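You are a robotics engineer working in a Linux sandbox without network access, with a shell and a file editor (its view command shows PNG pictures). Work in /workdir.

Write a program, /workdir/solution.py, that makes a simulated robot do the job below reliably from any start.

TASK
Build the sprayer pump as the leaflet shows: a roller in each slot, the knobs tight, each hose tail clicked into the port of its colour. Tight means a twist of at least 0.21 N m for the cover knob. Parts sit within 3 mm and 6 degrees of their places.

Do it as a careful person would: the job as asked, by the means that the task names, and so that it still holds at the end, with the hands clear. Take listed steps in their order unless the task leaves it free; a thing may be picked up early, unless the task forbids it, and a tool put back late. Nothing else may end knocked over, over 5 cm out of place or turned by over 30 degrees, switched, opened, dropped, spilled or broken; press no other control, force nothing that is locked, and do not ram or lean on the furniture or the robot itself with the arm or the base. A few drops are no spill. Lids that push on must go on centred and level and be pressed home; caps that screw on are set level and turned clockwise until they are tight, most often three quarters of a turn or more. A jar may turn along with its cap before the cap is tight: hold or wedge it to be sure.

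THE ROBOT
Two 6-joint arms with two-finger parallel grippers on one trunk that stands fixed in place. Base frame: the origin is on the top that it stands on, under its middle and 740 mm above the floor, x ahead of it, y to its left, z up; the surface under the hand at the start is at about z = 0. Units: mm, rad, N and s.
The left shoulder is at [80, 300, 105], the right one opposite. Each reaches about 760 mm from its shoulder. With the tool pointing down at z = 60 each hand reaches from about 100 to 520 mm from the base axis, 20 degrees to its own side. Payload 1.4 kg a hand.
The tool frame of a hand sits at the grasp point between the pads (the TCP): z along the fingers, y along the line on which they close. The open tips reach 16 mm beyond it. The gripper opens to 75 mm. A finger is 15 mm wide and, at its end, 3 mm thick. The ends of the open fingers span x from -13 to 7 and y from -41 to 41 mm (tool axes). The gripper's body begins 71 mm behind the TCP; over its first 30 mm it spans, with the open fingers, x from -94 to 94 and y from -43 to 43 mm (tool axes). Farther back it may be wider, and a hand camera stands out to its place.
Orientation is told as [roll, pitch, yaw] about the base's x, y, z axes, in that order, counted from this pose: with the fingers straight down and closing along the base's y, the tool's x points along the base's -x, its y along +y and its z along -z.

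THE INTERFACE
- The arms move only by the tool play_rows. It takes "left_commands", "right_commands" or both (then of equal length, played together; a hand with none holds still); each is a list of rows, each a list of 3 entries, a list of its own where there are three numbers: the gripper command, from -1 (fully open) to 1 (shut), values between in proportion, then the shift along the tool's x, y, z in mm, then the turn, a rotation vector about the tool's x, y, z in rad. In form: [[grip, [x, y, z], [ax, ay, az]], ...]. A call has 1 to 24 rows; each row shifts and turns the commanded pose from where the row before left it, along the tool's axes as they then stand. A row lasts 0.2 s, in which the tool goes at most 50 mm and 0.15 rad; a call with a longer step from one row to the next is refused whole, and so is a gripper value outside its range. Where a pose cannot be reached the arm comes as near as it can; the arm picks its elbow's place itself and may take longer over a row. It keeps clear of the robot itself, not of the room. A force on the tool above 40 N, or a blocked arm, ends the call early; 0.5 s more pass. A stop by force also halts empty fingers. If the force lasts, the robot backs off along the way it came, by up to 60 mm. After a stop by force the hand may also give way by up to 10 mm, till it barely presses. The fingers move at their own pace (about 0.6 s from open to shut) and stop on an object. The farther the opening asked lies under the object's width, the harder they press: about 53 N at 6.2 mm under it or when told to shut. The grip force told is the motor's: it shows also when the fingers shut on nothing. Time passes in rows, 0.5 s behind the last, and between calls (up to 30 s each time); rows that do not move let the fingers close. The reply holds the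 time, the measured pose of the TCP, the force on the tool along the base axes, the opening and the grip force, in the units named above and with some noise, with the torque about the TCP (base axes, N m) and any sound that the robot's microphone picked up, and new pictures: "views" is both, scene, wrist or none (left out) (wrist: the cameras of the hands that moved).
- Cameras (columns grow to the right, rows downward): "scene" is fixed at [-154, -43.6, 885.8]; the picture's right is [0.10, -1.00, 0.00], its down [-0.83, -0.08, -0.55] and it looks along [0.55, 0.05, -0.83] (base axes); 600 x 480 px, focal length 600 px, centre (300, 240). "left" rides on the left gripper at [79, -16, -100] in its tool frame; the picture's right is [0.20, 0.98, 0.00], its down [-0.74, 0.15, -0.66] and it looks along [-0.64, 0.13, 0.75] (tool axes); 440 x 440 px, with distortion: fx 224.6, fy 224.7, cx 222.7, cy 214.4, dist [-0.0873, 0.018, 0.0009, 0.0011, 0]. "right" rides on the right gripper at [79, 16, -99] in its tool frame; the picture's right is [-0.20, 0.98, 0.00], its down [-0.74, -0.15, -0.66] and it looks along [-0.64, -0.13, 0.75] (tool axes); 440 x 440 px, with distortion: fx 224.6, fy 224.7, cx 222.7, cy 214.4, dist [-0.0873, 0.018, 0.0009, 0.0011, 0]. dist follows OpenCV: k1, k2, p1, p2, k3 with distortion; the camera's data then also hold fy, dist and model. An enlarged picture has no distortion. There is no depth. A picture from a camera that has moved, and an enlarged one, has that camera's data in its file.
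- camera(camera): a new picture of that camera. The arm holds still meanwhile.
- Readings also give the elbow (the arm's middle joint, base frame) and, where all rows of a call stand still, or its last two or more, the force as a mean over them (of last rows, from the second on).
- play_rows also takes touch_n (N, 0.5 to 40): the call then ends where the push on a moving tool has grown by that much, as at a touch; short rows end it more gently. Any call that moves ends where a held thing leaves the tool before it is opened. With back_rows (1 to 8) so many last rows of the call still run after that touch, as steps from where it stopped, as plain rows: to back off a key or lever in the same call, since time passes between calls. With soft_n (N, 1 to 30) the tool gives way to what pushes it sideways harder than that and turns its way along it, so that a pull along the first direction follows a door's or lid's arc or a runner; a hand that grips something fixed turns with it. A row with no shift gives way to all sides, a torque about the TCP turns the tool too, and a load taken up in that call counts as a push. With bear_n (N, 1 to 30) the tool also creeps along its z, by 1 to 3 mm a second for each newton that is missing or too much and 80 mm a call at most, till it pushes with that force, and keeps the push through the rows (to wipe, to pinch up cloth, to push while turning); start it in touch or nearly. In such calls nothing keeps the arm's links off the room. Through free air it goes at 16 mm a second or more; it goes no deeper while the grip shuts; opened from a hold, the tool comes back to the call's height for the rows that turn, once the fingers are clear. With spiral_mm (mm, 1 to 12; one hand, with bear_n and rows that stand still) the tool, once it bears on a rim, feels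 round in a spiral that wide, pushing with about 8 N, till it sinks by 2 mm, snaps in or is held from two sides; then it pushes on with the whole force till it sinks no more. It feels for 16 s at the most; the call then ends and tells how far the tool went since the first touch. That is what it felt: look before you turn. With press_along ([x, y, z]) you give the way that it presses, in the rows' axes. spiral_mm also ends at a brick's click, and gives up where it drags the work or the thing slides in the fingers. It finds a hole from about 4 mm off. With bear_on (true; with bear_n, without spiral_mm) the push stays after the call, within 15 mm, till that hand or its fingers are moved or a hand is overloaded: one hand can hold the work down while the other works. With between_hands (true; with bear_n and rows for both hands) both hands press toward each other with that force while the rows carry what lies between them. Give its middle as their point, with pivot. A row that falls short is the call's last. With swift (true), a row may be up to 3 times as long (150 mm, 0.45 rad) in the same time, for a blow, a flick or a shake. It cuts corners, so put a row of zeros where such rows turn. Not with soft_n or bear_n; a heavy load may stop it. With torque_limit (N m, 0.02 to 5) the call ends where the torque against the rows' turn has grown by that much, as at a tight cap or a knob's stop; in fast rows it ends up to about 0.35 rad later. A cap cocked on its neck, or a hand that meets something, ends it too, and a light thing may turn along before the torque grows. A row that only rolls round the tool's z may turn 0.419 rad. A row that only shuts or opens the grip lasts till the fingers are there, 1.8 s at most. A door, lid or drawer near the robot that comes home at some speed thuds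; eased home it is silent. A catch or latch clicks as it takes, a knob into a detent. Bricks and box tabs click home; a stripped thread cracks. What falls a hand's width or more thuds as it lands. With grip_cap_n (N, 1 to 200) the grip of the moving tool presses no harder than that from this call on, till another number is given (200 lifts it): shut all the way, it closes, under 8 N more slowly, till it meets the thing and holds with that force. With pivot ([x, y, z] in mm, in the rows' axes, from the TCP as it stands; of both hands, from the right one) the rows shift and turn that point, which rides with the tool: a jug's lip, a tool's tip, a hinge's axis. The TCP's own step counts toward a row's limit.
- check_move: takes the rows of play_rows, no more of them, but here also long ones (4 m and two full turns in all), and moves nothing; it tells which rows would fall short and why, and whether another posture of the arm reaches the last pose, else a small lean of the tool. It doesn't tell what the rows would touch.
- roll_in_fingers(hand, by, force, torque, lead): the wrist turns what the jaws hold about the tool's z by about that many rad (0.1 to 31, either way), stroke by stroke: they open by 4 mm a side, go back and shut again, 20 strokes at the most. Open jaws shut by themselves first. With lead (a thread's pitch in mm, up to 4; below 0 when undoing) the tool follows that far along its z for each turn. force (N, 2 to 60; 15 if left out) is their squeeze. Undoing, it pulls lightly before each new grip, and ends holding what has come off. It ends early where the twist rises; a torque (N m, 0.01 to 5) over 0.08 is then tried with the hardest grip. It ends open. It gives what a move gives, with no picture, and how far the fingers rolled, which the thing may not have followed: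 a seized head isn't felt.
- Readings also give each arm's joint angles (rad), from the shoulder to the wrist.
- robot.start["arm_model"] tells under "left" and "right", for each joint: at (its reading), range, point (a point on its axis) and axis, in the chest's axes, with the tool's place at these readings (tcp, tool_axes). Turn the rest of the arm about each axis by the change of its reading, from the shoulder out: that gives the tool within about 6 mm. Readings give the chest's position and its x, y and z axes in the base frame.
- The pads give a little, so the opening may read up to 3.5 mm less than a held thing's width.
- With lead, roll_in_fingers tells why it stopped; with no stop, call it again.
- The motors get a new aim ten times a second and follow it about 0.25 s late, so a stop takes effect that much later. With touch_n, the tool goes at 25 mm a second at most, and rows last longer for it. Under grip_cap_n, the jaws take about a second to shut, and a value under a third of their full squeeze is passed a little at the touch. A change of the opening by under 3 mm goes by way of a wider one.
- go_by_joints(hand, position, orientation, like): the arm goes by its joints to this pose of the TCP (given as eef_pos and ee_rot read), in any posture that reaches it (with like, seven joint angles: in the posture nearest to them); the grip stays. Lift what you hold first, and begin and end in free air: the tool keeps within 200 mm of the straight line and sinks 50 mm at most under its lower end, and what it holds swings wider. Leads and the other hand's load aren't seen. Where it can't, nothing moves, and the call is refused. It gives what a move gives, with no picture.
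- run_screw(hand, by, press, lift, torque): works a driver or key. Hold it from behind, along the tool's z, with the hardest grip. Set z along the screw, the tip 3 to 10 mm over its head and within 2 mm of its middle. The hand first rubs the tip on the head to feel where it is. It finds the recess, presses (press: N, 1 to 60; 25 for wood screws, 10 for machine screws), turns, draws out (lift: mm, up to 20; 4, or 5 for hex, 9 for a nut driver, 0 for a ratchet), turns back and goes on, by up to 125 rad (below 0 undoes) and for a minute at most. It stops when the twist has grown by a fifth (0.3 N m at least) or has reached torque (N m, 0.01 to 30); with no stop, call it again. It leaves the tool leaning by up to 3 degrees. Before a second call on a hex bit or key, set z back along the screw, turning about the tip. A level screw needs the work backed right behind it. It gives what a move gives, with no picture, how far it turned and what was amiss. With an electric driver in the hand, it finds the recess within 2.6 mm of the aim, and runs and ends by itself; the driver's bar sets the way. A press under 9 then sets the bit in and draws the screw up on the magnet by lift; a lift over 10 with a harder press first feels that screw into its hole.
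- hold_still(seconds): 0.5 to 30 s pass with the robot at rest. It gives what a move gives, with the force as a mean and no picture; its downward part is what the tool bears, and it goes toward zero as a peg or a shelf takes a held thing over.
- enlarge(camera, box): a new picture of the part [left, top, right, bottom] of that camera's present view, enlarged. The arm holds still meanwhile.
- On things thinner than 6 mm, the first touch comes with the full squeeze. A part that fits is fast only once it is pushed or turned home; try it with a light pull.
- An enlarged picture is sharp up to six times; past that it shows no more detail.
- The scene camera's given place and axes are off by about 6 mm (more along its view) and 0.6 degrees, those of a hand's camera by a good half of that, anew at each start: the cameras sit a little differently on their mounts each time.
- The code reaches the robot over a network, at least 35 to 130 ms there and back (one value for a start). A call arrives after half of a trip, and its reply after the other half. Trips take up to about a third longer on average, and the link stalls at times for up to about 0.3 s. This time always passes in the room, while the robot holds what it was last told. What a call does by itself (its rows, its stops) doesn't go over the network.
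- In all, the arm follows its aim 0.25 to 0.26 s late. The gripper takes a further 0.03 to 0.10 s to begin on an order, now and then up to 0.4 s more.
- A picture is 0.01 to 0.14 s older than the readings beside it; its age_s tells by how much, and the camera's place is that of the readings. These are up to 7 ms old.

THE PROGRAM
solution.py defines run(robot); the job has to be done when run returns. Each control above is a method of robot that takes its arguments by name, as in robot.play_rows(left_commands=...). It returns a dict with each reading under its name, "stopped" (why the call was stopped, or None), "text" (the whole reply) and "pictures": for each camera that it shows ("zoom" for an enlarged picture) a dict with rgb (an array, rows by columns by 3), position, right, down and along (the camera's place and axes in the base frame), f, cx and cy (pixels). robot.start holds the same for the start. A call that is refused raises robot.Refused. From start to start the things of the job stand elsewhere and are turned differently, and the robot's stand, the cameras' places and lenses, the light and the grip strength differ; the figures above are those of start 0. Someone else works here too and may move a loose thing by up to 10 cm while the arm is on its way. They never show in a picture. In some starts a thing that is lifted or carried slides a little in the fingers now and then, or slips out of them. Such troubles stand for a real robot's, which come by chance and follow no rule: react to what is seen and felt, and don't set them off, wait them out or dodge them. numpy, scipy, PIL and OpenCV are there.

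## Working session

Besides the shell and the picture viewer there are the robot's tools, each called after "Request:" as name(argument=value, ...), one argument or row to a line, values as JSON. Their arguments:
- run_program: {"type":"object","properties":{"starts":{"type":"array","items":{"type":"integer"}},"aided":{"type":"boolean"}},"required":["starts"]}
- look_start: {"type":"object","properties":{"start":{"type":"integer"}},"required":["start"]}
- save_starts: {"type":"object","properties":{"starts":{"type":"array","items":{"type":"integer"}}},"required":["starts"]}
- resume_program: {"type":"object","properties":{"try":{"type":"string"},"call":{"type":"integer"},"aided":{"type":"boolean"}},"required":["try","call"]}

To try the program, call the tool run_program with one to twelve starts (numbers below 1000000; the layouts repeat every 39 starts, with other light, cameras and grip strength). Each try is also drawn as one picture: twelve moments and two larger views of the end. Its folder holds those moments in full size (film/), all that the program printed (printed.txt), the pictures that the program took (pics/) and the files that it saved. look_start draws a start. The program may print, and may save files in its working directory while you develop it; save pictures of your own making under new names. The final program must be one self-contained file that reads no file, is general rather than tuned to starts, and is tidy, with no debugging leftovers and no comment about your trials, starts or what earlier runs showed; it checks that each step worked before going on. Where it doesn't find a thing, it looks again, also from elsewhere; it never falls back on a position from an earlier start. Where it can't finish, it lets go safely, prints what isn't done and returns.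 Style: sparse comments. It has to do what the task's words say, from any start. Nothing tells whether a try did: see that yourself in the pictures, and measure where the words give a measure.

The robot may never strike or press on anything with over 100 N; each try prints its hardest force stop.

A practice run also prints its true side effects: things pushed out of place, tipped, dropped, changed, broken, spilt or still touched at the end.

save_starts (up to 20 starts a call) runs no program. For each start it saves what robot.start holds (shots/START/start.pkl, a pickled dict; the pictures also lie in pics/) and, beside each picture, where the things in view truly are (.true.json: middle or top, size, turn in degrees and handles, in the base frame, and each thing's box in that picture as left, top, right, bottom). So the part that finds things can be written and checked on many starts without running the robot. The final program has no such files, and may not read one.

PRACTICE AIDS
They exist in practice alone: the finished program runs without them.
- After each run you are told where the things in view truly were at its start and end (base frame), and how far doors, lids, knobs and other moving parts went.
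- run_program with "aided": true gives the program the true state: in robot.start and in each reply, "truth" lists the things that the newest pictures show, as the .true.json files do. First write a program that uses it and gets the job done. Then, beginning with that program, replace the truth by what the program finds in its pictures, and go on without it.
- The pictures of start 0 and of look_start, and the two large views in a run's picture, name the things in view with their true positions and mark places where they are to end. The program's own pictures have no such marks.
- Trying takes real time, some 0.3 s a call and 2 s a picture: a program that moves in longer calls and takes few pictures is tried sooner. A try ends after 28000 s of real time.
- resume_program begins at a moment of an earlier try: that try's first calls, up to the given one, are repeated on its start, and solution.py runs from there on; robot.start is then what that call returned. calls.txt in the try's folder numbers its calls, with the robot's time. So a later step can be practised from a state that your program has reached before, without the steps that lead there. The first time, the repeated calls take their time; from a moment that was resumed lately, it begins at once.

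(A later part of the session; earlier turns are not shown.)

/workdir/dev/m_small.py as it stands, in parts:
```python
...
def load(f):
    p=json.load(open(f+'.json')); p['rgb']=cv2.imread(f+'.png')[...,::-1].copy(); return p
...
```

```bash
cd /workdir && cat src/b_shapes.py; cat dev/dbg.py
```

```text
# ---------------------------------------------------------------- shapes

# Weights on log(r, g, b) that are higher inside an edge than outside it.
HUES = dict(any=(0, 0, 0), blue=(-1, 0, 1), warm=(1, 0, -1), red=(1, -1, 0), unred=(-1, 1, 0),
            green=(-.5, 1, -.5), ungreen=(.5, -1, .5), yellow=(.5, .5, -1),
            pale=(0, 0, 1), light=(.33, .34, .33), dark=(-.33, -.34, -.33))
NEAR, FAR = 1, -1

FLOOR, PORT, RIM, EAR, STUD, BOSS = 34.6, 56.6, 66.2, 76.3, 85.0, 91.2
AXLE = np.array([0.0, -5.0, 0.0])
STUDS = 55 * heading(np.radians([90, 210, 330]))
PORTS = dict(green=np.array([-86.0, 0, 0]), red=np.array([86.0, 0, 0]))


class Outline:
    """The edges of a thing that show from `eye`, in the thing's own frame."""

    def __init__(self, eye):
        self.eye = eye
        self.rows = np.zeros((0, 13))

    def facing(self, points, out):
        sight = (self.eye - points)[..., :2]
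        return (sight * out[..., :2]).sum(-1) / (norm(sight, axis=-1) + 1e-9)

    def add(self, points, along, out, hue, contrast, side=0, beyond=0.0):
        rows = np.zeros((len(points), 13))
        rows[:, :3], rows[:, 3:6], rows[:, 6:9], rows[:, 9:] = points, along, out, (*HUES[hue], contrast)
        if side:
            rows = rows[self.facing(points, rows[:, 6:9]) * side > beyond]
        self.rows = np.vstack([self.rows, rows])

    def ring(self, centre, z, radius, count, *look, span=(0, 2 * PI)):
        angles = span[0] + (np.arange(count) + .5) / count * (span[1] - span[0])
        out = heading(angles)
        self.add(np.r_[centre[:2], z] + radius * out, np.cross(UP, out), out, *look)

    def line(self, start, end, out, count, *look):
        start, step = np.array(start, float), np.subtract(end, start)
        self.add(start + np.outer((np.arange(count) + .5) / count, step), step / norm(step), out, *look)

    def flanks(self, centre, low, high, radius, count, *look):
        sight = self.eye[:2] - centre[:2]
        spread = np.arccos(min(1, radius / norm(sight)))
        for out in heading(np.arctan2(sight[1], sight[0]) + np.array([-spread, spread])):
            foot = np.r_[centre[:2], 0] + radius * out
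            self.line(foot + low * UP, foot + high * UP, out, count, *look)

    def include(self, shape, place):
        part = Outline(self.eye - place)
        shape(part)
        part.rows[:, :3] += place
        self.rows = np.vstack([self.rows, part.rows])

    def hide(self, post):
        self.rows = self.rows[distance_to_post(self.rows[:, :3], self.eye, post) > post[2]]


MID = np.zeros(3)


def base_shape(o):
    for hue, port in PORTS.items():
        o.ring(port, 56.44, 14.88, 40, hue, .25, FAR)
        o.ring(port, 56.76, 8.44, 30, 'un' + hue, .25, NEAR)
    for x in (-1, 1):
        o.line((109.1 * x, -30, 22), (109.1 * x, 30, 22), (x, 0, 0), 10, 'blue', .3)
        for y in (-1, 1):
            o.line((55 * x, 49.1 * y, 22), (92 * x, 49.1 * y, 22), (0, y, 0), 6, 'blue', .3)
    o.flanks(STUDS[0], 35, 60, 9.5, 8, 'yellow', .2)


def stud_shape(o):
    o.flanks(MID, -8, -2.5, 4, 5, 'any', .5)
    o.ring(MID, -.14, 3.18, 14, 'any', .5, FAR, .2)


def pump_shape(o):
    base_shape(o)
    o.hide((0, 0, 49, 22, RIM))
    o.ring(MID, 66.0, 37.86, 90, 'warm', .2)
    o.ring(MID, 66.4, 47.7, 60, 'blue', .3, FAR, .1)
    for stud in STUDS:
        o.include(stud_shape, stud + STUD * UP)


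def closed_pump_shape(o):
    base_shape(o)
    o.hide((0, 0, 49, 22, EAR))
    for stud in STUDS:
        o.hide((*stud[:2], 11, 62, EAR))
    o.include(seated_cover_shape, AXLE + BOSS * UP)
    for stud in STUDS:
        o.include(stud_shape, stud + STUD * UP)


def empty_pump_shape(o):
    pump_shape(o)
    o.ring(AXLE, FLOOR, 8.56, 30, 'dark', .15)


def rotor_shape(o):
    top, foot, radius, slot = -51.6, -81.9, 32.5, 8.5
    reach, gap = np.sqrt(radius ** 2 - slot ** 2), np.arcsin(slot / radius) + .04
    for angle in np.arange(6) * PI / 3:
        out, across = heading(angle), heading(angle + PI / 2)
        vane = (angle + gap, angle + PI / 3 - gap)
        o.ring(MID, top, radius, 8, 'any', .3, FAR, span=vane)
        o.ring(MID, foot, radius, 8, 'any', .3, NEAR, .1, span=vane)
        o.ring(24 * out, top, slot, 12, 'any', .3, NEAR, span=(angle + PI / 2, angle + 1.5 * PI))
        for side in (-across, across):
            corner = reach * out + slot * side
            o.line(24 * out + slot * side + top * UP, corner - out + top * UP, -side, 4, 'any', .3, FAR)
            o.line(corner + (foot + 2) * UP, corner + (top - 2) * UP, corner / radius, 6, 'any', .3, NEAR)
    o.hide((0, 0, 9.5, top, 2))
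    o.flanks(MID, -48, -3, 8, 14, 'any', .3)
    o.ring(MID, -1, 7.7, 24, 'any', .3, FAR, .1)


def seated_rotor_shape(o):
    top, radius, slot = -51.6, 32.5, 8.5
    reach, gap = np.sqrt(radius ** 2 - slot ** 2), np.arcsin(slot / radius) + .04
    for angle in np.arange(6) * PI / 3:
        out, across = heading(angle), heading(angle + PI / 2)
        o.ring(MID, top, radius, 8, 'light', .1, FAR, span=(angle + gap, angle + PI / 3 - gap))
        o.ring(24 * out, top, slot, 12, 'dark', .1, NEAR, span=(angle + PI / 2, angle + 1.5 * PI))
        for side in (-across, across):
            start = 24 * out + slot * side + top * UP
            o.line(start, start + (reach - 25) * out, -side, 6, 'light', .1, FAR, -.3)
    o.hide((0, 0, 9.5, top, 2))
    o.flanks(MID, -46, -3, 8, 10, 'any', .3)


def cover_shape(o):
    top, foot = -14.9, -22.95
    for stud, angle in zip(STUDS - AXLE, np.radians([90, 210, 330])):
        edge, ear = (angle + .27, angle + 2 * PI / 3 - .27), (angle - PI / 2, angle + PI / 2)
        o.ring(-AXLE, top, 47.9, 22, 'any', .3, FAR, span=edge)
        o.ring(-AXLE, foot, 47.9, 22, 'any', .3, NEAR, .1, span=edge)
        o.ring(stud, top, 9.9, 14, 'any', .3, FAR, span=ear)
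        o.ring(stud, foot, 9.9, 14, 'any', .3, NEAR, .1, span=ear)
        o.ring(stud, top, 4.72, 16, 'any', .3, NEAR)
    for x in (-1, 1):
        o.line((0, 49.85, top), (10 * x, 31.7, top), (.88 * x, .48, 0), 14, 'yellow', .3)
    o.hide((0, 0, 24.5, top, 0))
    o.ring(MID, 0, 22.9, 44, 'any', .2, FAR)
    o.ring(MID, -.1, 16.3, 60, 'dark', .15)


def seated_cover_shape(o):
    cover_shape(o)
    for x, y, _ in STUDS - AXLE:
        o.hide((x, y, 5.5, -16, -5))
    o.hide((0, 0, 9, -1, 26))


def seated_bearing_shape(o):
    o.ring(MID, 0, 13.6, 50, 'red', .25)
    o.ring(MID, 0, 10.85, 40, 'unred', .25)


def bearing_shape(o):
    seated_bearing_shape(o)
    o.ring(MID, -1.1, 16.2, 30, 'any', .2, FAR, .1)
    o.ring(MID, -19, 16.2, 30, 'any', .2, NEAR, .2)


def knob_shape(o):
    angles = (np.arange(72) + .5) * PI / 36
    radial, radius = heading(angles), (14.45 + 1.53 * np.cos(6 * angles))[:, None]
    along = np.cross(UP, radial) * radius - 9.2 * np.sin(6 * angles)[:, None] * radial
    along /= norm(along, axis=1)[:, None]
    out, facing = np.cross(along, UP), o.facing(radial, radial)
    top = radius * radial - 1.27 * np.where(((out + UP) @ o.eye < 0)[:, None], out, UP)
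    low = radius * radial - 13.1 * UP
    behind = low + (low - o.eye) * 11 / (o.eye[2] + 13)
    off_stem = distance_to_post(behind, o.eye, (0, 0, 9, -24, -13)) > 9.7
    for points, shown, side in ((top, facing < 0, FAR), (low, (facing > .4) & off_stem, NEAR)):
        o.add(points[shown], along[shown], out[shown], 'dark', .2, side, .15)
    o.ring(MID, .15, 5.59, 30, 'warm', .3)
    o.ring(MID, .18, 4.36, 30, 'dark', .3, NEAR, -.3)


def hexagon(o, hue, z, side):
    for out in heading(np.arange(6) * PI / 3):
        middle, half = 12.2 * out + z * UP, 5.8 * np.cross(UP, out)
        o.line(middle - half, middle + half, out, 10, hue, .25, side)


def seated_tail_shape(o, hue):
    hexagon(o, hue, -32.6, FAR)
    o.hide((0, 0, 9.5, -32, 0))
    o.ring(MID, 0, 7.03, 40, hue, .25, FAR, .2)
    o.ring(MID, 0, 5.34, 30, 'dark', .15, NEAR)


def tail_shape(o, hue):
    hexagon(o, hue, -41.6, NEAR)
    seated_tail_shape(o, hue)


def whole_tail_shape(o, hue):
    hexagon(o, hue, -41.6, NEAR)
    o.rows = o.rows[np.abs(o.rows[:, :3] @ np.cross(UP, o.eye)) > 8 * norm(o.eye[:2])]
    o.ring(MID, -56.9, 8.1, 50, hue, .25, NEAR, .15)
    seated_tail_shape(o, hue)


def roller_shape(o):
    o.ring(MID, -.8, 7.9, 36, 'light', .1, FAR, .1)
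    o.flanks(MID, -18, -3, 8.1, 10, 'light', .1)


def whole_roller_shape(o):
    o.ring(MID, -.9, 7.75, 36, 'any', .3, FAR, .1)
    o.flanks(MID, -29, -3, 8.05, 18, 'any', .3)
    o.ring(MID, -30.1, 7.75, 36, 'any', .3, NEAR, .1)


def seated_roller_shape(o):
    o.ring(MID, -.8, 7.9, 44, 'light', .15)


def finger_shape(o, width):
    for s in (-1, 1):
        def at(x, thickness, z):
            return x, s * (width / 2 + thickness), z
        o.line(at(6, .5, 16), at(6, 1.5, 16), (.8, 0, .6), 4, 'any', .3)
        o.line(at(4.87, 2.79, 13), at(4.86, 5.85, -4), (0, s, 0), 14, 'any', .3)
        o.line(at(5.15, 9.07, -18), at(5.18, 16.22, -35), (0, s, 0), 10, 'any', .3)
        if s * o.eye[1] < width / 2 - 8:
            o.line(at(4, .08, 13.5), at(-2, .08, 13.5), (0, -s, 0), 6, 'any', .3)
            o.line(at(-7.69, -.18, 12), at(-32.8, .98, -15), (0, -s, 0), 14, 'any', .3)


def hand_hulls(width):
    """Convex pieces of the fingers and the gripper's body, in the tool frame."""
    cuts = ((15, -4, 3), (-12, -28, 7.5), (-55, -62, 25))
    hulls = [[(x, s * (width / 2 + t), z) for z, back, thick in cuts[i:i + 2] for x in (5.5, back) for t in (0, thick)]
             for s in (-1, 1) for i in (0, 1)]
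    hulls.append([(x, y, z) for x in (-90, 12) for y in (-60, 60) for z in (-52, -100)])
    return [np.array(hull, float) for hull in hulls]


"""dev hooks: logging, overlays, checkpoints"""
import sys, os, pickle, time, copy, numpy as np, cv2
sys.path.insert(0,'/workdir/dev')
import core; from core import *
np.set_printoptions(suppress=True,precision=2,linewidth=200)
LOG=None; NP=[0]; SAVE=True; QUIET=[False]; JOB=[None]; LAST=[{}]
def say(*a):
    global LOG
    if LOG is None: LOG=open('dbg.txt','a')
    print(*a,file=LOG,flush=True)
class Counter:
    def __init__(s,r): s.r=r; s.n=0; s.start=r.start; s.Refused=r.Refused
    def __getattr__(s,k):
        f=getattr(s.r,k)
        def g(**kw):
            s.n+=1; r=f(**kw)
            if r.get('truth'): LAST[0]=r
            return r
        return g
def tw(T):
    t=twist_of(T); return '[%.2f %.2f %.2f | %.2f %.2f %.2f]'%(*t[:3],*np.degrees(t[3:]))
def pl(T):
    return '(%.2f %.2f %.2f yaw %.1f lean %.2f %.2f)'%(*T[:3,3],np.degrees(yaw_of(T)),*np.degrees(T[:2,2]))
def overlay(view,items,s=1):
    im=getattr(view,'raw',view.rgb); im=cv2.resize(np.clip(im[...,::-1],0,255).astype(np.uint8),None,fx=s,fy=s,interpolation=cv2.INTER_CUBIC)
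    for shape,pose in items:
        rows=view.outline(shape,pose)
        if not len(rows): continue
        u=view.project(moved(pose,rows[:,:3])); u=u[sample(view.free,u[None])[0]>.5] 
        pts,pix,n,_=view.match(shape,pose,3); g=view.project(moved(pose,pts)); g=g[np.abs(((g-pix)*n).sum(1))<1]
        for U,c in((u,(255,0,255)),(g,(0,255,255))):
            for p in U*s-.5: cv2.circle(im,(int(p[0]*8),int(p[1]*8)),6,c,-1,cv2.LINE_AA,3)
    return im
_vi=core.View.__init__
def vi(s,picture,*a,**k):
    _vi(s,picture,*a,**k); s.raw=picture['rgb']; s.pic=picture; s.args=(a,k); NP[0]+=1; s.id=NP[0]; s.items={}
    if SAVE:
        os.makedirs('v',exist_ok=True); pickle.dump((picture,a,k),open('v/%03d.pkl'%s.id,'wb')); cv2.imwrite('v/%03d.jpg'%s.id,s.raw[...,::-1])
core.View.__init__=vi
_fit=core.fit
def nm(shape): return getattr(shape,'func',shape).__qualname__.split('_shape')[0]
def fit(sights,prior,spread,start=None,reach=2.5):
    f=_fit(sights,prior,spread,start,reach); v,shape=sights[0]
    if SAVE and (f.share>.5 or not QUIET[0]):
        say('  fit v%d'%v.id,nm(shape),pl(f.pose),'d',tw(inv(prior)@f.pose),'share %.2f n %d'%(f.share,f.count))
        for v,shape in sights:
            if not(nm(shape) in v.items and v.items[nm(shape)][2]>f.count*1.1):
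                v.items[nm(shape)]=(shape,f.pose,f.count); cv2.imwrite('v/%03d.jpg'%v.id,overlay(v,[x[:2] for x in v.items.values()]),[1,92])
    return f
core.fit=fit
import re
def extra(r): return [l for l in r['text'].split('\n') if not re.match(r'(left|right)_(eef_pos|ee_rot|force|mean force|torque|grip_width|grip_force|joint angles|elbow):|chest|clock|(left|right) joints allow',l)]
_play=core.Arm.play
def play(s,path,**k):
    ok=_play(s,path,**k); G=s.true_chain(s.goal)[0]; T=s.tool
    f=lambda v:' '.join('%5.1f'%x for x in v)
    J=JOB[0]; P=moved(T@J.hold,-J.held.length*UP) if J and J.held and J.arm is s else moved(T,TIP*UP)
    say('%4d %6.1f n%-2d'%(s.robot.n,s.reply['clock'],len(path)),'foot' if J and J.held else 'tip ',f(P),'lag',f(T[:3,3]-G[:3,3]),'|',f(np.degrees(turn_of(T@inv(G)))),'F',f(s.base[:3,:3]@s.read('force')),'Tz %.2f'%s.read('torque')[2],'s0 %.1f'%s.side[0],'w',s.width,s.read('grip_force'),'' if ok else 'STOP',*extra(s.reply),k or '')
    return ok
core.Arm.play=play
_cal=core.Arm.calibrate
def cal(s,S):
    r=_cal(s,S); say('  cal',len(S),'rms',r.std(0)*np.repeat([.4,.115],3),'off',np.degrees(s.offsets),'back',np.degrees(s.backlash),'flange',tw(s.flange),'pump in base',pl(inv(s.base))); s.S=S; return r
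core.Arm.calibrate=cal
def checkpoint(job,name):
    r=job.robot; job.robot=job.arm.robot=None
    pickle.dump((job,r.n,NP[0]),open(f'ck_{name}.pkl','wb')); job.robot=job.arm.robot=r; say('CHECKPOINT',name,'call',r.n); print('ck',name,r.n)
def restore(robot,path):
    job,n,NP[0]=pickle.load(open(path,'rb')); r=Counter(robot); r.n=n
    for t in job.loose+job.fitted+([job.held] if job.held else []): t.part=[p for p in PARTS if p.name==t.part.name][0]
    job.robot=job.arm.robot=r; JOB[0]=job; return job
TP=inv(upright((364.35,45.65,0),np.radians(-135)))
def truth(r,*names):
    for t in r.get('truth',[]) if isinstance(r.get('truth'),list) else r.get('truth',{}).get('things',[]):
        if any(n in t['name'] for n in names): say('   T',t['name'],moved(TP,t['centre']).round(1),'yaw',round(t['yaw']+135,1),'tilt',t['tilt'],t['foot_top_z'])

def quiet(name):
    f=getattr(core.Job,name)
    def g(*a,**k):
        QUIET[0]=True
        try: return f(*a,**k)
        finally: QUIET[0]=False
    setattr(core.Job,name,g)
quiet('spot')

_ji=core.Job.__init__
def ji(s,r): _ji(s,r); JOB[0]=s
core.Job.__init__=ji
_look=core.Arm.look
def look(s,*a,**k):
    m=s.motors; v=_look(s,*a,**k)
    if VERB[0]: say('     look dq told',1e3*(m-s.motors),'angles',1e3*(s.angles-s.motors))
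    return v
core.Arm.look=look; VERB=[0]
def first(job,part): return [t for t in job.loose if t.part is part][0]

_plan=core.Job.plan
def plan(s,thing,seat,*a):
    t=time.process_time(); g,e=_plan(s,thing,seat,*a); T=e@g; b=s.arm.bearing
    say('PLAN',thing.part.name,pl(thing.pose),'->',pl(e),'tilt %.2f'%np.arccos(-g[2,2]),'swing %.2f %.2f'%tuple(wrap(yaw_of(P@g@frame(MID,DOWNWARD))-b(P[:3,3])) for P in(thing.pose,e)),'room %.1f'%clearance(T,thing.part.width+8,s.posts(thing)),'cpu %.1f'%(time.process_time()-t))
    return g,e
core.Job.plan=plan
_ch=core.Job.find_hold
def ch(s):
    f=_ch(s); say('  hold (tool frame) top',s.hold[:3,3],'foot',s.foot,'vs plan',tw(s.grasp@s.hold),'depth %.1f'%-moved(inv(s.hold),TIP*UP)[2],f)
    T=[t for t in things(LAST[0]) if s.held.part.name in t['name'] and (s.held.part is not COVER or 'knob' not in t['name'])]
    if T:
        c=moved(s.held.pose,(0,13.5,-12.5) if s.held.part is COVER else -s.held.length/2*UP); t=min(T,key=lambda t:norm(moved(TP,t['centre'])-c)); say('  HOLDT est-true',c-moved(TP,t['centre']),'tilt est %.1f true'%np.degrees(lean_of(s.held.pose)),t['tilt'])
    return f
core.Job.find_hold=ch
_lo=core.Job.locate
def lo(s,thing,radius):
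    _sk=core.seek; R=[]
    def sk(*a): R.append(_sk(*a)); return R[-1]
    core.seek=sk
    try: _lo(s,thing,radius)
    finally: core.seek=_sk; say('  LOC',thing.part.name.split()[-1],'share %.2f n %d'%(R[-1].share,R[-1].count))
core.Job.locate=lo
def tr(job,*names): truth(job.robot.camera(camera='left'),*names)

def things(r): return r.get('truth',[]) if isinstance(r.get('truth'),list) else r.get('truth',{}).get('things',[])
_cp=core.Job.check_pump
def cp(s):
    f=_cp(s)
    if s.held and LAST[0]:
        c=moved(inv(s.pump)@s.held.pose,-s.held.length/2*UP); T=[moved(TP,t['centre']) for t in things(LAST[0]) if s.held.part.name in t['name'] and (s.held.part is not COVER or 'knob' not in t['name'])]
        if s.held.part is COVER: c=moved(inv(s.pump)@s.held.pose,(0,13.5,-12.5))
        if T:
            t=min(T,key=lambda t:norm(t-c)); d=c-t; v=s.held.place-moved(s.arm.tool,s.arm.mount[:3,3]); b=np.arctan2(v[1],v[0])
            say('  ERR',s.held.part.name.split()[-1],'ahead %.2f aside %.2f z %.2f'%(d@heading(b),d@heading(b+PI/2),d[2]))
    return f
core.Job.check_pump=cp

_ps=core.Job.plan_strokes
def ps(s,knob,seat):
    t=time.process_time(); g,e,a=_ps(s,knob,seat)
    say('PLAN knob',pl(knob.pose),'->',pl(e),'tilt %.2f angle %.2f cpu %.1f'%(np.arccos(-g[2,2]),a,time.process_time()-t)); return g,e,a
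core.Job.plan_strokes=ps
_cs=core.Job.sits
def cs(s,thing):
    _se=core.View.search; R=[]
    def se(v,shape,pose,*a):
        f=_se(v,shape,pose,*a); say('  SEATV',thing.part.name.split()[-1],'v%d'%v.id,'merit %.2f off'%f[0][0],(f[0][1]-pose)[:3,3]); return f
    core.View.search=se
    try: r=_cs(s,thing)
    finally: core.View.search=_se
    say('  SEAT',thing.part.name,r)
    if LAST[0]:
        T=[t for t in things(LAST[0]) if thing.part.name in t['name'] and (thing.part is not COVER or 'knob' not in t['name'])]
        if T:
            t=min(T,key=lambda t:norm((moved(TP,t['centre'])-thing.place)[:2])); say('  SEATT',t['name'],'est seat',pl(s.pump@thing.pose),'true',moved(TP,t['centre']).round(1),round(t['yaw']+135,1),t['tilt'],t['foot_top_z'])
    return r
core.Job.sits=cs
def traced(name):
    f=getattr(core.Job,name)
    def g(s,*a,**k):
        try: r=f(s,*a,**k)
        except Exception as e: say('FAIL',name,repr(e)); raise
        if name!='check_hold' : say('  RET',name,r if np.ndim(r)==0 else '')
        return r
    setattr(core.Job,name,g)
for n in ('lower','regrip','tighten','pick','fetch','insert','fit_knob','fit_tail','check_hold','put_back'): traced(n)
_at=core.Job.attempt
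def at(s,name,step):
    say('STEP',name,'call',s.robot.n,'t %.0f'%s.arm.reply['clock'],time.strftime('%H:%M:%S')); return _at(s,name,step)
core.Job.attempt=at
_rc=core.Job.free_hand
def rc(s):
    say('RECOVER'); r=s.robot.camera(camera='scene'); cv2.imwrite('rec_%d.jpg'%s.robot.n,r['pictures']['scene']['rgb'][...,::-1]); truth(r,''); return _rc(s)
core.Job.free_hand=rc
_sv=core.Job.survey
def sv(s):
    _sv(s); say('SURVEY',[(t.part.name,t.place[:2].round(0).tolist()) for t in s.loose],'missing',[p.name for p in PARTS if s.missing(p)])
core.Job.survey=sv
```

```bash
cd /workdir && cat dev/mock.py dev/stats.py; ls dev; ls shots; ls runs | tail -30
```

```text
import sys,os,pickle; sys.path.insert(0,'/workdir/dev'); os.makedirs('/tmp/mock',exist_ok=True); os.chdir('/tmp/mock'); open('dbg.txt','w')
import dbg; dbg.SAVE=False
from dbg import *
class Fake:
    class Refused(Exception): pass
    start={}
    def __init__(s): s.t=0; s.w=75; s.k=0; s.tz=.1
    def reply(s,stop=None,text=''):
        a=s.job.arm; q=a.solve(s.pose,s.q,a.chain); s.q=q; ang=np.zeros(len(a.used)); ang[a.used]=q
        return dict(clock=s.t,left_eef_pos=s.pose[:3,3],left_ee_rot=Rotation.from_matrix(s.pose[:3,:3]@DOWNWARD).as_euler('xyz'),left_force=[0,0,2],left_torque=[0,0,s.tz],left_grip_width=s.w,left_grip_force=0,stopped=stop,text=text,**{'left_joint angles':ang})
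    def play_rows(s,left_commands,**o):
        assert 0<len(left_commands)<=24
        for g,d,r in left_commands:
            assert norm(d)<=50 and (norm(r)<=.15 or o.get('swift')),(d,r); s.pose=s.pose@frame(d,r); s.t+=.2
        s.t+=.7; s.w=(1-g)*37.5 if g<1 else s.want-1.5
        if 'torque_limit' in o:
            s.k+=1; s.tz=.1
            if s.k%5==0: s.tz=.6; return s.reply('torque')
        return s.reply(text='heard: snap\n')
    def enlarge(s,camera,box):
        C=s.pose@s.job.arm.told_mount
        return dict(pictures=dict(zoom=dict(rgb=np.zeros((440,440,3),np.uint8),f=500,cx=220,cy=220,position=C[:3,3],right=C[:3,0],down=C[:3,1],along=C[:3,2])))
    def camera(s,camera): return dict(pictures=dict(scene=dict(rgb=np.zeros((9,9,3),np.uint8))))
def make(path='/workdir/runs/024_start1/ck_survey.pkl'):
    f=Fake(); job=restore(f,path); f.job=job; f.pose=job.arm.told(); f.q=job.arm.motors
    fresh=core.Job.__new__(core.Job)
    job.arm.least,job.arm.sound=-np.inf,''
    for t in job.loose: t.home=t.pose
    _c=core.Arm.clasp
    def clasp(s,w,*a,**k): f.want=w; return _c(s,w,*a,**k)
    core.Arm.clasp=clasp
    core.fit=lambda sights,prior,*a,**k: Fit(prior,.9,200)
    core.View.search=lambda s,shape,pose,*a:[(.9,pose)]
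    core.seek=lambda view,part,place,radius,yaws=None: Fit(upright(place,0 if yaws is None else yaws[0]),.9,200)
    return job
if __name__=='__main__':
    job=make()
    for name,step in job.steps(): job.attempt(name,step)
    job.travel(job.lookout(job.arm.bearing(MID)+.5))
import re,glob,sys,collections,numpy as np
np.set_printoptions(suppress=True,precision=2,linewidth=200)
run=sys.argv[1]
ERR=collections.defaultdict(list); SEAT=collections.defaultdict(list); SH=collections.defaultdict(list); LOW=collections.defaultdict(list); TIME=collections.defaultdict(list); TR=collections.defaultdict(list)
for d in sorted(glob.glob(f'/workdir/runs/{run}_start*'),key=lambda p:int(p.split('start')[1])):
    s=d.split('start')[1]; step=None; L=open(d+'/dbg.txt').read().split('\n'); t0=None
    for i,l in enumerate(L):
        if l.startswith('STEP'):
            t=float(l.split(' t ')[1].split()[0])
            if step: TIME[kind].append(t-t0)
            step=l[5:].split(' call')[0]; kind=step.split()[0] if 'tail' not in step else 'tail'; t0=t
        if not step: continue
        m=re.search(r'ERR (\w+) ahead (\S+) aside (\S+) z (\S+)',l)
        if m and abs(float(m[4]))<8: ERR[m[1]].append([float(x) for x in m.groups()[1:]])
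        m=re.search(r'fit v(\d+) (\w+) .* d \[(.*) \| (.*)\] share (\S+) n (\d+)',l)
        if m:
            held=L[i+1].startswith('  hold'); seat=L[i+1].startswith('  SEAT')
            if held or seat or 'pump' in m[2] or 'seated' in m[2]: SH[m[2]+('/held' if held else '/seat' if seat else '')].append((float(m[5]),int(m[6])))
            a=np.array((m[3]+' '+m[4]).split(),float)
            if held and (np.abs(a[:3]).max()>2 or np.abs(a[3:5]).max()>2.5) and float(m[5])>.5: print('slide?',s,step,'v'+m[1],a,m[5])
        m=re.search(r'SEAT (.*) (\[.*\]|None)',l)
        if m:
            if m[2]=='None': print('no seat',s,step)
            else: SEAT[kind].append(np.array(m[2][1:-1].split(),float))
        m=re.search(r'SEATT .* true \[(.*?)\] (\S+) (\S+) \[(.*)\]',l)
        if m:
            p=np.array(m[1].split(),float); TR[kind].append([np.hypot(p[0],p[1]+5) if kind=='roller' else p[0] if kind in('rotor','cover','bearing') else 0,p[2],float(m[3])])
        m=re.search(r'RET lower (\S+)',l)
        if m: LOW[kind].append(round(float(m[1]),1))
        if l.startswith('FAIL') and not L[i-1].startswith('FAIL'): print(s,step,l)
for k,v in ERR.items(): v=np.array(v); print('ERR',k,len(v),v.mean(0),v.std(0),np.abs(v).max(0))
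for k,v in SH.items(): v=np.array(v); print('SHARE',k,len(v),np.percentile(v[:,0],[0,10,50]),np.percentile(v[:,1],[0,10,50]))
for k,v in SEAT.items(): v=np.array(v); print('SEAT',k,len(v),v.mean(0),v.std(0),np.abs(v).max(0))
for k,v in TR.items(): v=np.array(v); print('TRUE',k,v.min(0),v.mean(0),v.max(0))
if len(sys.argv)>2:
    for k,v in LOW.items(): print('LOW',k,sorted(v))
print({k:round(np.mean(v)) for k,v in TIME.items()})
__pycache__
core.py
dbg.py
last.sh
lib0.py
m_cover.py
m_fing.py
m_knob2.py
m_pump.py
m_rotor.py
m_small.py
m_tail.py
meas.py
mock.py
nom.pkl
p1.py
p2.py
r_knob.py
r_roller.py
r_roller2.py
r_seat.py
r_tail.py
refit.py
stats.py
t1.py
t10.py
t11.py
t12.py
t2.py
t3.py
t4.py
t5.py
t6.py
t7.py
t8.py
t9.py
tp.py
v1.py
v2.py
v3.py
vis0.py
0
1
10
11
12
13
14
15
16
17
18
19
2
3
4
5
6
7
8
9
022_start0
023_start0
024_start0
024_start1
024_start2
024_start3
025_start0
025_start1
025_start10
025_start11
025_start2
025_start3
025_start4
025_start5
025_start6
025_start7
025_start8
025_start9
026_start1
026_start12
026_start13
026_start14
026_start15
026_start16
026_start17
026_start18
026_start19
026_start2
026_start3
026_start5
```

```bash
cd /workdir && for s in 1 13 3 15; do echo == $s; cat runs/026_start$s/printed.txt | head -30; grep -E "^(STEP|PLAN|FAIL)" runs/026_start$s/dbg.txt | cut -c1-210 | head -30; grep "  cal " runs/026_start$s/dbg.txt | tail -1; done
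```

```text
== 1
roller 6: there is no way to hold it
roller 6: there is no way to hold it
roller 6: there is no way to hold it
roller 6: there is no way to hold it
roller 6: there is no way to hold it
roller 6: there is no way to hold it
Stopped: gave up on the roller 6
Not done: roller 6, cover, bearing, knob 1, knob 2, knob 3, green hose tail, red hose tail
STEP rotor call 49 t 86 20:21:01
PLAN rotor (-187.00 61.36 106.00 yaw 59.5 lean 0.00 0.00) -> (0.00 -5.00 116.50 yaw 60.0 lean 0.00 0.00) tilt 0.48 swing -0.35 0.01 room 18.6 cpu 4.9
STEP roller 1 call 97 t 138 20:22:51
PLAN roller (-166.62 -86.75 45.00 yaw -1.0 lean 0.00 0.00) -> (11.85 -25.52 65.60 yaw -150.0 lean 0.00 0.00) tilt 0.00 swing 0.04 -2.06 room -8.6 cpu 2.6
STEP roller 2 call 138 t 185 20:24:14
PLAN roller (-217.20 -86.53 45.00 yaw 2.5 lean 0.00 0.00) -> (-12.23 -25.51 65.60 yaw 30.0 lean 0.00 0.00) tilt 0.00 swing 0.65 1.67 room -8.6 cpu 2.9
STEP roller 3 call 180 t 235 20:25:34
PLAN roller (-166.47 -34.77 45.00 yaw -6.1 lean 0.00 0.00) -> (23.52 -5.29 65.60 yaw -105.0 lean 0.00 0.00) tilt 0.12 swing 0.02 -1.24 room -9.3 cpu 2.2
STEP roller 4 call 223 t 282 20:26:36
PLAN roller (-267.74 -86.43 45.00 yaw 0.1 lean 0.00 0.00) -> (-24.03 -4.92 65.60 yaw 22.5 lean 0.00 0.00) tilt 0.12 swing 0.00 0.99 room -9.3 cpu 2.7
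STEP roller 5 call 267 t 330 20:27:34
PLAN roller (-217.45 -34.07 45.00 yaw 2.0 lean 0.00 0.00) -> (11.78 15.28 65.60 yaw -60.0 lean 0.00 0.00) tilt 0.18 swing 0.06 -0.48 room -9.6 cpu 2.8
STEP roller 6 call 309 t 378 20:28:37
FAIL fetch Failure('there is no way to hold it')
FAIL fetch Failure('there is no way to hold it')
FAIL fetch Failure('there is no way to hold it')
FAIL fetch Failure('there is no way to hold it')
FAIL fetch Failure('there is no way to hold it')
FAIL fetch Failure('there is no way to hold it')
  cal 12 rms [0.37 0.2  0.14 0.12 0.07 0.07] off [ 0.33  1.12 -0.52 -3.52 -0.73 -5.8 ] back [0.14 0.04 0.01 0.02 0.12 0.04] flange [1.08 0.16 0.03 | -0.09 -0.03 0.04] pump in base (376.04 46.63 -5.79 yaw -135.7 lean 0.69 -0.18)
== 13
roller 1: there is no way to hold it
roller 1: there is no way to hold it
roller 1: there is no way to hold it
roller 1: there is no way to hold it
roller 1: there is no way to hold it
roller 1: there is no way to hold it
Stopped: gave up on the roller 1
Not done: roller 1, roller 2, roller 3, roller 4, roller 5, roller 6, cover, bearing, knob 1, knob 2, knob 3, green hose tail, red hose tail
STEP rotor call 49 t 84 20:21:24
PLAN rotor (-186.90 59.83 106.00 yaw -0.4 lean 0.00 0.00) -> (0.00 -5.00 116.50 yaw 0.0 lean 0.00 0.00) tilt 0.48 swing -0.09 0.26 room 18.6 cpu 4.6
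STEP roller 1 call 96 t 130 20:22:50
FAIL fetch Failure('there is no way to hold it')
FAIL fetch Failure('there is no way to hold it')
FAIL fetch Failure('there is no way to hold it')
FAIL fetch Failure('there is no way to hold it')
FAIL fetch Failure('there is no way to hold it')
FAIL fetch Failure('there is no way to hold it')
  cal 12 rms [0.45 0.3  0.32 0.09 0.1  0.08] off [ 2.18  1.05 -1.01 -5.47  0.17  1.45] back [0.13 0.05 0.03 0.04 0.07 0.09] flange [0.85 0.43 0.11 | -0.08 -0.15 -0.05] pump in base (379.06 33.06 -2.76 yaw -137.4 lean 0.81 0.13)
== 3
roller 3: it is not in its place
roller 3: it would not go in
roller 3: it would not go in
roller 3: it would not go in
roller 3: it would not go in
roller 3: it would not go in
Stopped: gave up on the roller 3
Not done: roller 3, roller 4, roller 5, roller 6, cover, bearing, knob 1, knob 2, knob 3, green hose tail, red hose tail
STEP rotor call 49 t 81 20:20:16
PLAN rotor (-186.22 61.21 106.00 yaw 59.6 lean 0.00 0.00) -> (0.00 -5.00 116.50 yaw 60.0 lean 0.00 0.00) tilt 0.48 swing -0.34 0.02 room 18.6 cpu 4.7
STEP roller 1 call 98 t 130 20:21:53
PLAN roller (-166.51 -86.37 45.00 yaw -0.0 lean 0.00 0.00) -> (11.85 -25.52 65.60 yaw -142.5 lean 0.00 0.00) tilt 0.00 swing -0.07 -2.05 room -8.6 cpu 2.6
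STEP roller 2 call 136 t 171 20:23:09
PLAN roller (-216.81 -86.26 45.00 yaw -3.1 lean 0.00 0.00) -> (-11.06 -25.19 65.60 yaw 30.0 lean 0.00 0.00) tilt 0.00 swing 0.56 1.68 room -8.6 cpu 2.6
STEP roller 3 call 180 t 219 20:24:36
PLAN roller (-166.34 -34.21 45.00 yaw -1.1 lean 0.00 0.00) -> (24.16 -5.05 65.60 yaw 157.5 lean 0.00 0.00) tilt 0.00 swing 1.03 -2.02 room -8.6 cpu 2.7
PLAN roller (-267.63 -85.73 45.00 yaw -2.7 lean 0.00 0.00) -> (24.21 -5.11 65.60 yaw 120.0 lean 0.00 0.00) tilt 0.00 swing 1.53 -1.89 room -8.6 cpu 2.7
FAIL insert Failure('it would not go in')
PLAN roller (-269.44 -86.24 45.00 yaw -1.8 lean 0.00 0.00) -> (24.01 -5.08 65.60 yaw -60.0 lean 0.00 0.00) tilt 0.00 swing -1.60 -1.89 room -8.6 cpu 2.7
FAIL insert Failure('it would not go in')
PLAN roller (-268.73 -85.58 45.00 yaw 1.3 lean 0.00 0.00) -> (23.81 -4.52 65.60 yaw 112.5 lean 0.00 0.00) tilt 0.00 swing 1.60 -2.02 room -8.6 cpu 2.7
FAIL insert Failure('it would not go in')
PLAN roller (-269.54 -86.23 45.00 yaw -3.0 lean 0.00 0.00) -> (23.90 -4.48 65.60 yaw -67.5 lean 0.00 0.00) tilt 0.00 swing -1.62 -2.02 room -8.6 cpu 2.5
FAIL insert Failure('it would not go in')
PLAN roller (-269.48 -84.67 45.00 yaw -1.3 lean 0.00 0.00) -> (23.46 -4.34 65.60 yaw -105.0 lean 0.00 0.00) tilt 0.12 swing -0.01 -1.10 room -9.3 cpu 2.6
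FAIL insert Failure('it would not go in')
  cal 12 rms [0.41 0.16 0.24 0.1  0.07 0.07] off [ 0.94  1.07 -0.35 -3.41  1.11 -2.66] back [0.11 0.02 0.   0.02 0.08 0.05] flange [0.45 0.03 -0.42 | -0.07 0.11 0.02] pump in base (376.72 44.28 -3.47 yaw -135.2 lean 1.03 0.31)
== 15
knob 3: the fingers missed it
knob 3: the fingers missed it
knob 3: it was not found
knob 3: it was not found
knob 3: it was not found
knob 3: it was not found
Stopped: gave up on the knob 3
Not done: knob 3, green hose tail, red hose tail
STEP rotor call 49 t 80 20:20:43
PLAN rotor (-185.78 62.38 106.00 yaw -0.0 lean 0.00 0.00) -> (0.00 -5.00 116.50 yaw 0.0 lean 0.00 0.00) tilt 0.42 swing -0.31 0.05 room 19.0 cpu 4.1
STEP roller 1 call 99 t 129 20:22:17
PLAN roller (-165.42 -85.83 45.00 yaw -0.3 lean 0.00 0.00) -> (11.85 -25.52 65.60 yaw -142.5 lean 0.00 0.00) tilt 0.00 swing -0.05 -2.02 room -8.6 cpu 2.5
STEP roller 2 call 147 t 176 20:23:43
PLAN roller (-215.46 -86.06 45.00 yaw 0.0 lean 0.00 0.00) -> (-11.50 -25.32 65.60 yaw 75.0 lean 0.00 0.00) tilt 0.00 swing -0.02 1.85 room -8.6 cpu 2.9
STEP roller 3 call 193 t 228 20:25:14
PLAN roller (-165.35 -33.42 45.00 yaw -1.8 lean 0.00 0.00) -> (24.32 -4.90 65.60 yaw -90.0 lean 0.00 0.00) tilt 0.00 swing -0.01 -1.07 room -8.6 cpu 2.7
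STEP roller 4 call 232 t 267 20:26:17
PLAN roller (-265.80 -85.78 45.00 yaw 0.0 lean 0.00 0.00) -> (-23.24 -4.76 65.60 yaw 15.0 lean 0.00 0.00) tilt 0.06 swing 0.02 0.91 room -8.9 cpu 2.9
STEP roller 5 call 272 t 309 20:27:10
PLAN roller (-215.67 -33.63 45.00 yaw 1.6 lean 0.00 0.00) -> (12.45 16.14 65.60 yaw -37.5 lean 0.00 0.00) tilt 0.12 swing -0.05 -0.18 room -9.3 cpu 2.5
STEP roller 6 call 315 t 348 20:28:03
PLAN roller (-265.89 -33.67 45.00 yaw -0.0 lean 0.00 0.00) -> (-11.25 15.62 65.60 yaw -7.5 lean 0.00 0.00) tilt 0.24 swing -0.03 0.42 room -9.9 cpu 2.6
STEP cover call 357 t 390 20:29:00
PLAN cover (204.01 45.20 51.00 yaw -0.1 lean 0.00 0.00) -> (0.00 -5.00 91.20 yaw 0.0 lean 0.00 0.00) tilt 0.24 swing 0.37 -0.08 room 13.7 cpu 1.6
STEP bearing call 418 t 445 20:30:31
PLAN bearing (-59.55 -109.40 34.00 yaw -4.0 lean 0.00 0.00) -> (0.00 -5.00 96.20 yaw -15.0 lean 0.00 0.00) tilt 0.18 swing 0.01 0.05 room -3.2 cpu 2.8
STEP knob 1 call 466 t 485 20:31:43
PLAN knob (149.74 -78.32 38.00 yaw 0.4 lean 0.00 0.00) -> (0.00 55.00 100.30 yaw 90.0 lean 0.00 0.00) tilt 0.30 angle 2.09 cpu 3.8
STEP knob 2 call 630 t 749 20:39:31
PLAN knob (212.32 -78.51 38.00 yaw 0.5 lean 0.00 0.00) -> (-47.63 -27.50 100.30 yaw 135.0 lean 0.00 0.00) tilt 0.06 angle 3.14 cpu 0.6
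STEP knob 3 call 783 t 1001 20:46:59
PLAN knob (274.32 -79.04 38.00 yaw 0.6 lean 0.00 0.00) -> (47.63 -27.50 100.30 yaw 127.5 lean 0.00 0.00) tilt 0.06 angle 3.14 cpu 0.4
FAIL pick Failure('the fingers missed it')
FAIL fit_knob Failure('the fingers missed it')
PLAN knob (272.12 -78.18 38.00 yaw 0.4 lean 0.00 0.00) -> (47.63 -27.50 100.30 yaw 127.5 lean 0.00 0.00) tilt 0.06 angle 3.14 cpu 0.5
FAIL pick Failure('the fingers missed it')
FAIL fit_knob Failure('the fingers missed it')
FAIL fit_knob Failure('it was not found')
  cal 12 rms [0.43 0.21 0.2  0.16 0.1  0.08] off [-0.05  0.93  0.23  0.22 -0.73  1.95] back [0.11 0.04 0.01 0.06 0.08 0.09] flange [0.64 0.11 -1.11 | -0.15 -0.06 -0.03] pump in base (360.84 42.51 -3.49 yaw -135.1 lean 1.00 -0.04)
```

```bash
cd /workdir && for d in runs/025_* runs/026_*; do echo $d $(grep "  cal " $d/dbg.txt | tail -1 | sed 's/.*off/off/'); done; python3 -c "
import pickle,numpy as np
s=pickle.load(open('shots/1/start.pkl','rb')); m=s['arm_model']['left']
for k in m: print(k,np.round(m[k],3).tolist())
print(s['chest position'],s['left_joint angles'])
"
```

```text
runs/025_start0 off [-0.23 0.94 -0.55 0.26 -1.19 0.14] back [0.13 0.04 0.02 0.07 0.08 0.09] flange [1.03 0.01 -1.36 | 0.03 0.02 -0.00] pump in base (364.06 43.86 -0.38 yaw -134.9 lean 0.95 0.07)
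runs/025_start1 off [ 0.32 1.14 -0.28 -3.8 -0.59 -5.82] back [0.12 0.03 0.01 0.01 0.09 0.06] flange [1.10 0.15 -0.13 | -0.04 0.07 0.04] pump in base (376.81 46.81 -6.73 yaw -135.7 lean 0.59 -0.25)
runs/025_start10 off [-1.14 1.03 -0.15 2.49 -1.11 -1.23] back [ 0.13 0.03 -0.01 0.02 0.1 0.05] flange [0.38 -0.07 -0.64 | -0.08 -0.12 0.02] pump in base (355.04 50.16 -0.74 yaw -134.5 lean 1.37 -0.13)
runs/025_start11 off [ 0.52 0.67 -0.05 0.17 2. 1.66] back [0.12 0.03 0.02 0.05 0.09 0.03] flange [-0.12 0.00 -0.47 | -0.03 0.13 -0.02] pump in base (363.67 47.04 -1.89 yaw -135.0 lean 0.83 -0.08)
runs/025_start2 off [-0.86 1.01 0.13 0.74 -3.16 0.27] back [ 0.1 0.05 -0. 0.05 0.08 0.08] flange [0.51 -0.03 -1.30 | -0.12 -0.02 -0.00] pump in base (358.65 41.41 -1.20 yaw -134.9 lean 0.99 0.25)
runs/025_start3 off [ 0.9 1.17 -0.6 -3.17 1.03 -2.69] back [ 0.11 0.02 -0.01 0.03 0.08 0.05] flange [0.53 0.02 -0.63 | -0.07 0.16 0.03] pump in base (376.13 44.33 -2.92 yaw -135.3 lean 1.18 0.29)
runs/025_start4 off [-0.96 0.79 -0.2 2.72 0.21 -1.49] back [ 0.13 0.01 -0.02 0.05 0.1 0.08] flange [0.74 0.33 -1.39 | -0.22 -0.01 -0.01] pump in base (357.08 53.20 1.41 yaw -134.0 lean 0.81 0.00)
runs/025_start5 off [ 0.1 0.77 -0.01 -0.92 -0.4 -0.7 ] back [ 0.11 0.03 -0.01 0.04 0.06 0.05] flange [0.54 0.24 0.20 | -0.16 0.06 -0.01] pump in base (364.75 44.56 -3.06 yaw -135.2 lean 1.26 0.21)
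runs/025_start6 off [-0.67 1. 0.06 3.71 1.53 1.88] back [0.1 0.05 0. 0.04 0.04 0.05] flange [0.10 0.03 -0.94 | -0.12 -0.24 -0.02] pump in base (352.29 52.35 -1.20 yaw -134.0 lean 1.22 -0.36)
runs/025_start7 off [0.27 0.35 0.28 0.43 0.24 3.37] back [0.12 0.03 0.02 0.03 0.07 0.04] flange [0.75 0.12 -0.38 | -0.04 0.15 -0.04] pump in base (358.85 43.83 -0.54 yaw -135.3 lean 0.94 -0.03)
runs/025_start8 off [-0.49 0.72 0.41 0.8 -0.02 -0.45] back [ 0.13 0.02 -0. 0.05 0.08 0.06] flange [0.61 -0.18 -0.75 | -0.02 0.24 0.02] pump in base (359.13 48.94 -2.39 yaw -134.5 lean 1.33 0.01)
runs/025_start9 off [-0. 1.35 0.49 -1.51 -0.85 -0.65] back [ 0.11 0.04 0.01 -0. 0.07 0.07] flange [0.34 0.10 -0.75 | -0.02 0.02 -0.00] pump in base (364.95 43.00 -7.20 yaw -135.2 lean 1.51 0.16)
runs/026_start1 off [ 0.33 1.12 -0.52 -3.52 -0.73 -5.8 ] back [0.14 0.04 0.01 0.02 0.12 0.04] flange [1.08 0.16 0.03 | -0.09 -0.03 0.04] pump in base (376.04 46.63 -5.79 yaw -135.7 lean 0.69 -0.18)
runs/026_start12 off [-0.27 0.66 -0.23 1.02 -1.29 1.98] back [0.12 0.04 0.01 0.04 0.08 0.06] flange [0.68 0.05 -1.16 | -0.10 -0.09 -0.02] pump in base (359.46 42.86 0.72 yaw -135.0 lean 0.74 0.03)
runs/026_start13 off [ 2.18 1.05 -1.01 -5.47 0.17 1.45] back [0.13 0.05 0.03 0.04 0.07 0.09] flange [0.85 0.43 0.11 | -0.08 -0.15 -0.05] pump in base (379.06 33.06 -2.76 yaw -137.4 lean 0.81 0.13)
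runs/026_start14 off [ 0.72 0.71 0.14 -2.03 0.23 1.2 ] back [0.14 0.04 0.01 0.04 0.04 0.04] flange [1.18 0.28 -0.54 | -0.00 0.26 -0.04] pump in base (367.03 41.89 -4.01 yaw -135.5 lean 1.01 -0.01)
runs/026_start15 off [-0.05 0.93 0.23 0.22 -0.73 1.95] back [0.11 0.04 0.01 0.06 0.08 0.09] flange [0.64 0.11 -1.11 | -0.15 -0.06 -0.03] pump in base (360.84 42.51 -3.49 yaw -135.1 lean 1.00 -0.04)
runs/026_start16 off [ 1.58 0.67 -0.56 -2.93 1.73 1.57] back [0.12 0.03 0.02 0.02 0.08 0.04] flange [0.67 0.50 -0.12 | -0.09 0.10 -0.06] pump in base (373.24 40.48 -2.50 yaw -135.9 lean 0.76 -0.10)
runs/026_start17 off [ 0.22 0.7 -0.27 0.56 2.29 -0.05] back [0.13 0.04 0.02 0.02 0.1 0.07] flange [1.16 0.40 -0.83 | 0.04 0.18 -0.04] pump in base (363.91 50.92 -1.31 yaw -134.5 lean 0.77 -0.13)
runs/026_start18 off [-0.53 0.5 -0.19 1.31 -0.4 -0.07] back [0.1 0.04 0.02 0.05 0.07 0.07] flange [1.09 0.06 -0.62 | -0.01 0.04 -0.00] pump in base (360.52 48.22 0.07 yaw -134.5 lean 0.52 -0.36)
runs/026_start19 off [-1.13 1.19 -0.01 2.71 0.96 -3.22] back [0.09 0.04 0.02 0.04 0.12 0.07] flange [0.29 0.48 -0.89 | -0.09 -0.07 -0.01] pump in base (356.29 57.26 -2.71 yaw -133.9 lean 1.50 -0.24)
runs/026_start2 off [-0.88 0.92 0.53 0.44 -3.09 0.29] back [0.11 0.05 0.01 0.04 0.08 0.08] flange [0.59 -0.18 -1.23 | -0.04 -0.04 0.01] pump in base (358.84 41.64 -2.80 yaw -134.9 lean 0.97 0.24)
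runs/026_start3 off [ 0.94 1.07 -0.35 -3.41 1.11 -2.66] back [0.11 0.02 0. 0.02 0.08 0.05] flange [0.45 0.03 -0.42 | -0.07 0.11 0.02] pump in base (376.72 44.28 -3.47 yaw -135.2 lean 1.03 0.31)
runs/026_start5 off [ 0.18 1.36 -0.22 -1.1 -0.4 -0.71] back [ 0.14 0.03 -0. 0.03 0.12 0.07] flange [0.74 0.12 -0.07 | -0.07 0.01 -0.00] pump in base (365.20 43.52 -5.48 yaw -135.2 lean 1.43 0.12)
at [0.004, 0.433, 0.0, 1.271, 1.428, 1.561, 0.012]
range [[-2.583, 3.019], [-1.536, 2.059], [0.0, 0.0], [0.035, 3.054], [-1.536, 1.536], [0.035, 3.107], [-2.059, 2.059]]
point [[60.0, 300.0, -40.9], [80.0, 299.9, 0.0], [80.0, 299.9, 0.0], [190.7, 299.4, 239.7], [441.5, 298.3, 266.7], [481.7, 298.1, 193.1], [442.6, 298.0, 157.4]]
axis [[0.0, 0.0, -1.0], [0.004, 1.0, 0.0], [0.0, 0.0, 0.0], [0.004, 1.0, 0.0], [0.004, 1.0, 0.0], [1.0, -0.004, 0.01], [-0.01, 0.01, 1.0]]Traceback (most recent call last):
  File "<string>", line 4, in <module>
    for k in m: print(k,np.round(m[k],3).tolist())
                        ~~~~~~~~^^^^^^^^
    return _wrapfunc(a, 'round', decimals=decimals, out=out)
    return _wrapit(obj, method, *args, **kwds)
    result = getattr(arr, method)(*args, **kwds)
numpy._core._exceptions._UFuncOutputCastingError: Cannot cast ufunc 'multiply' output from dtype('float64') to dtype('bool') with casting rule 'same_kind'
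```

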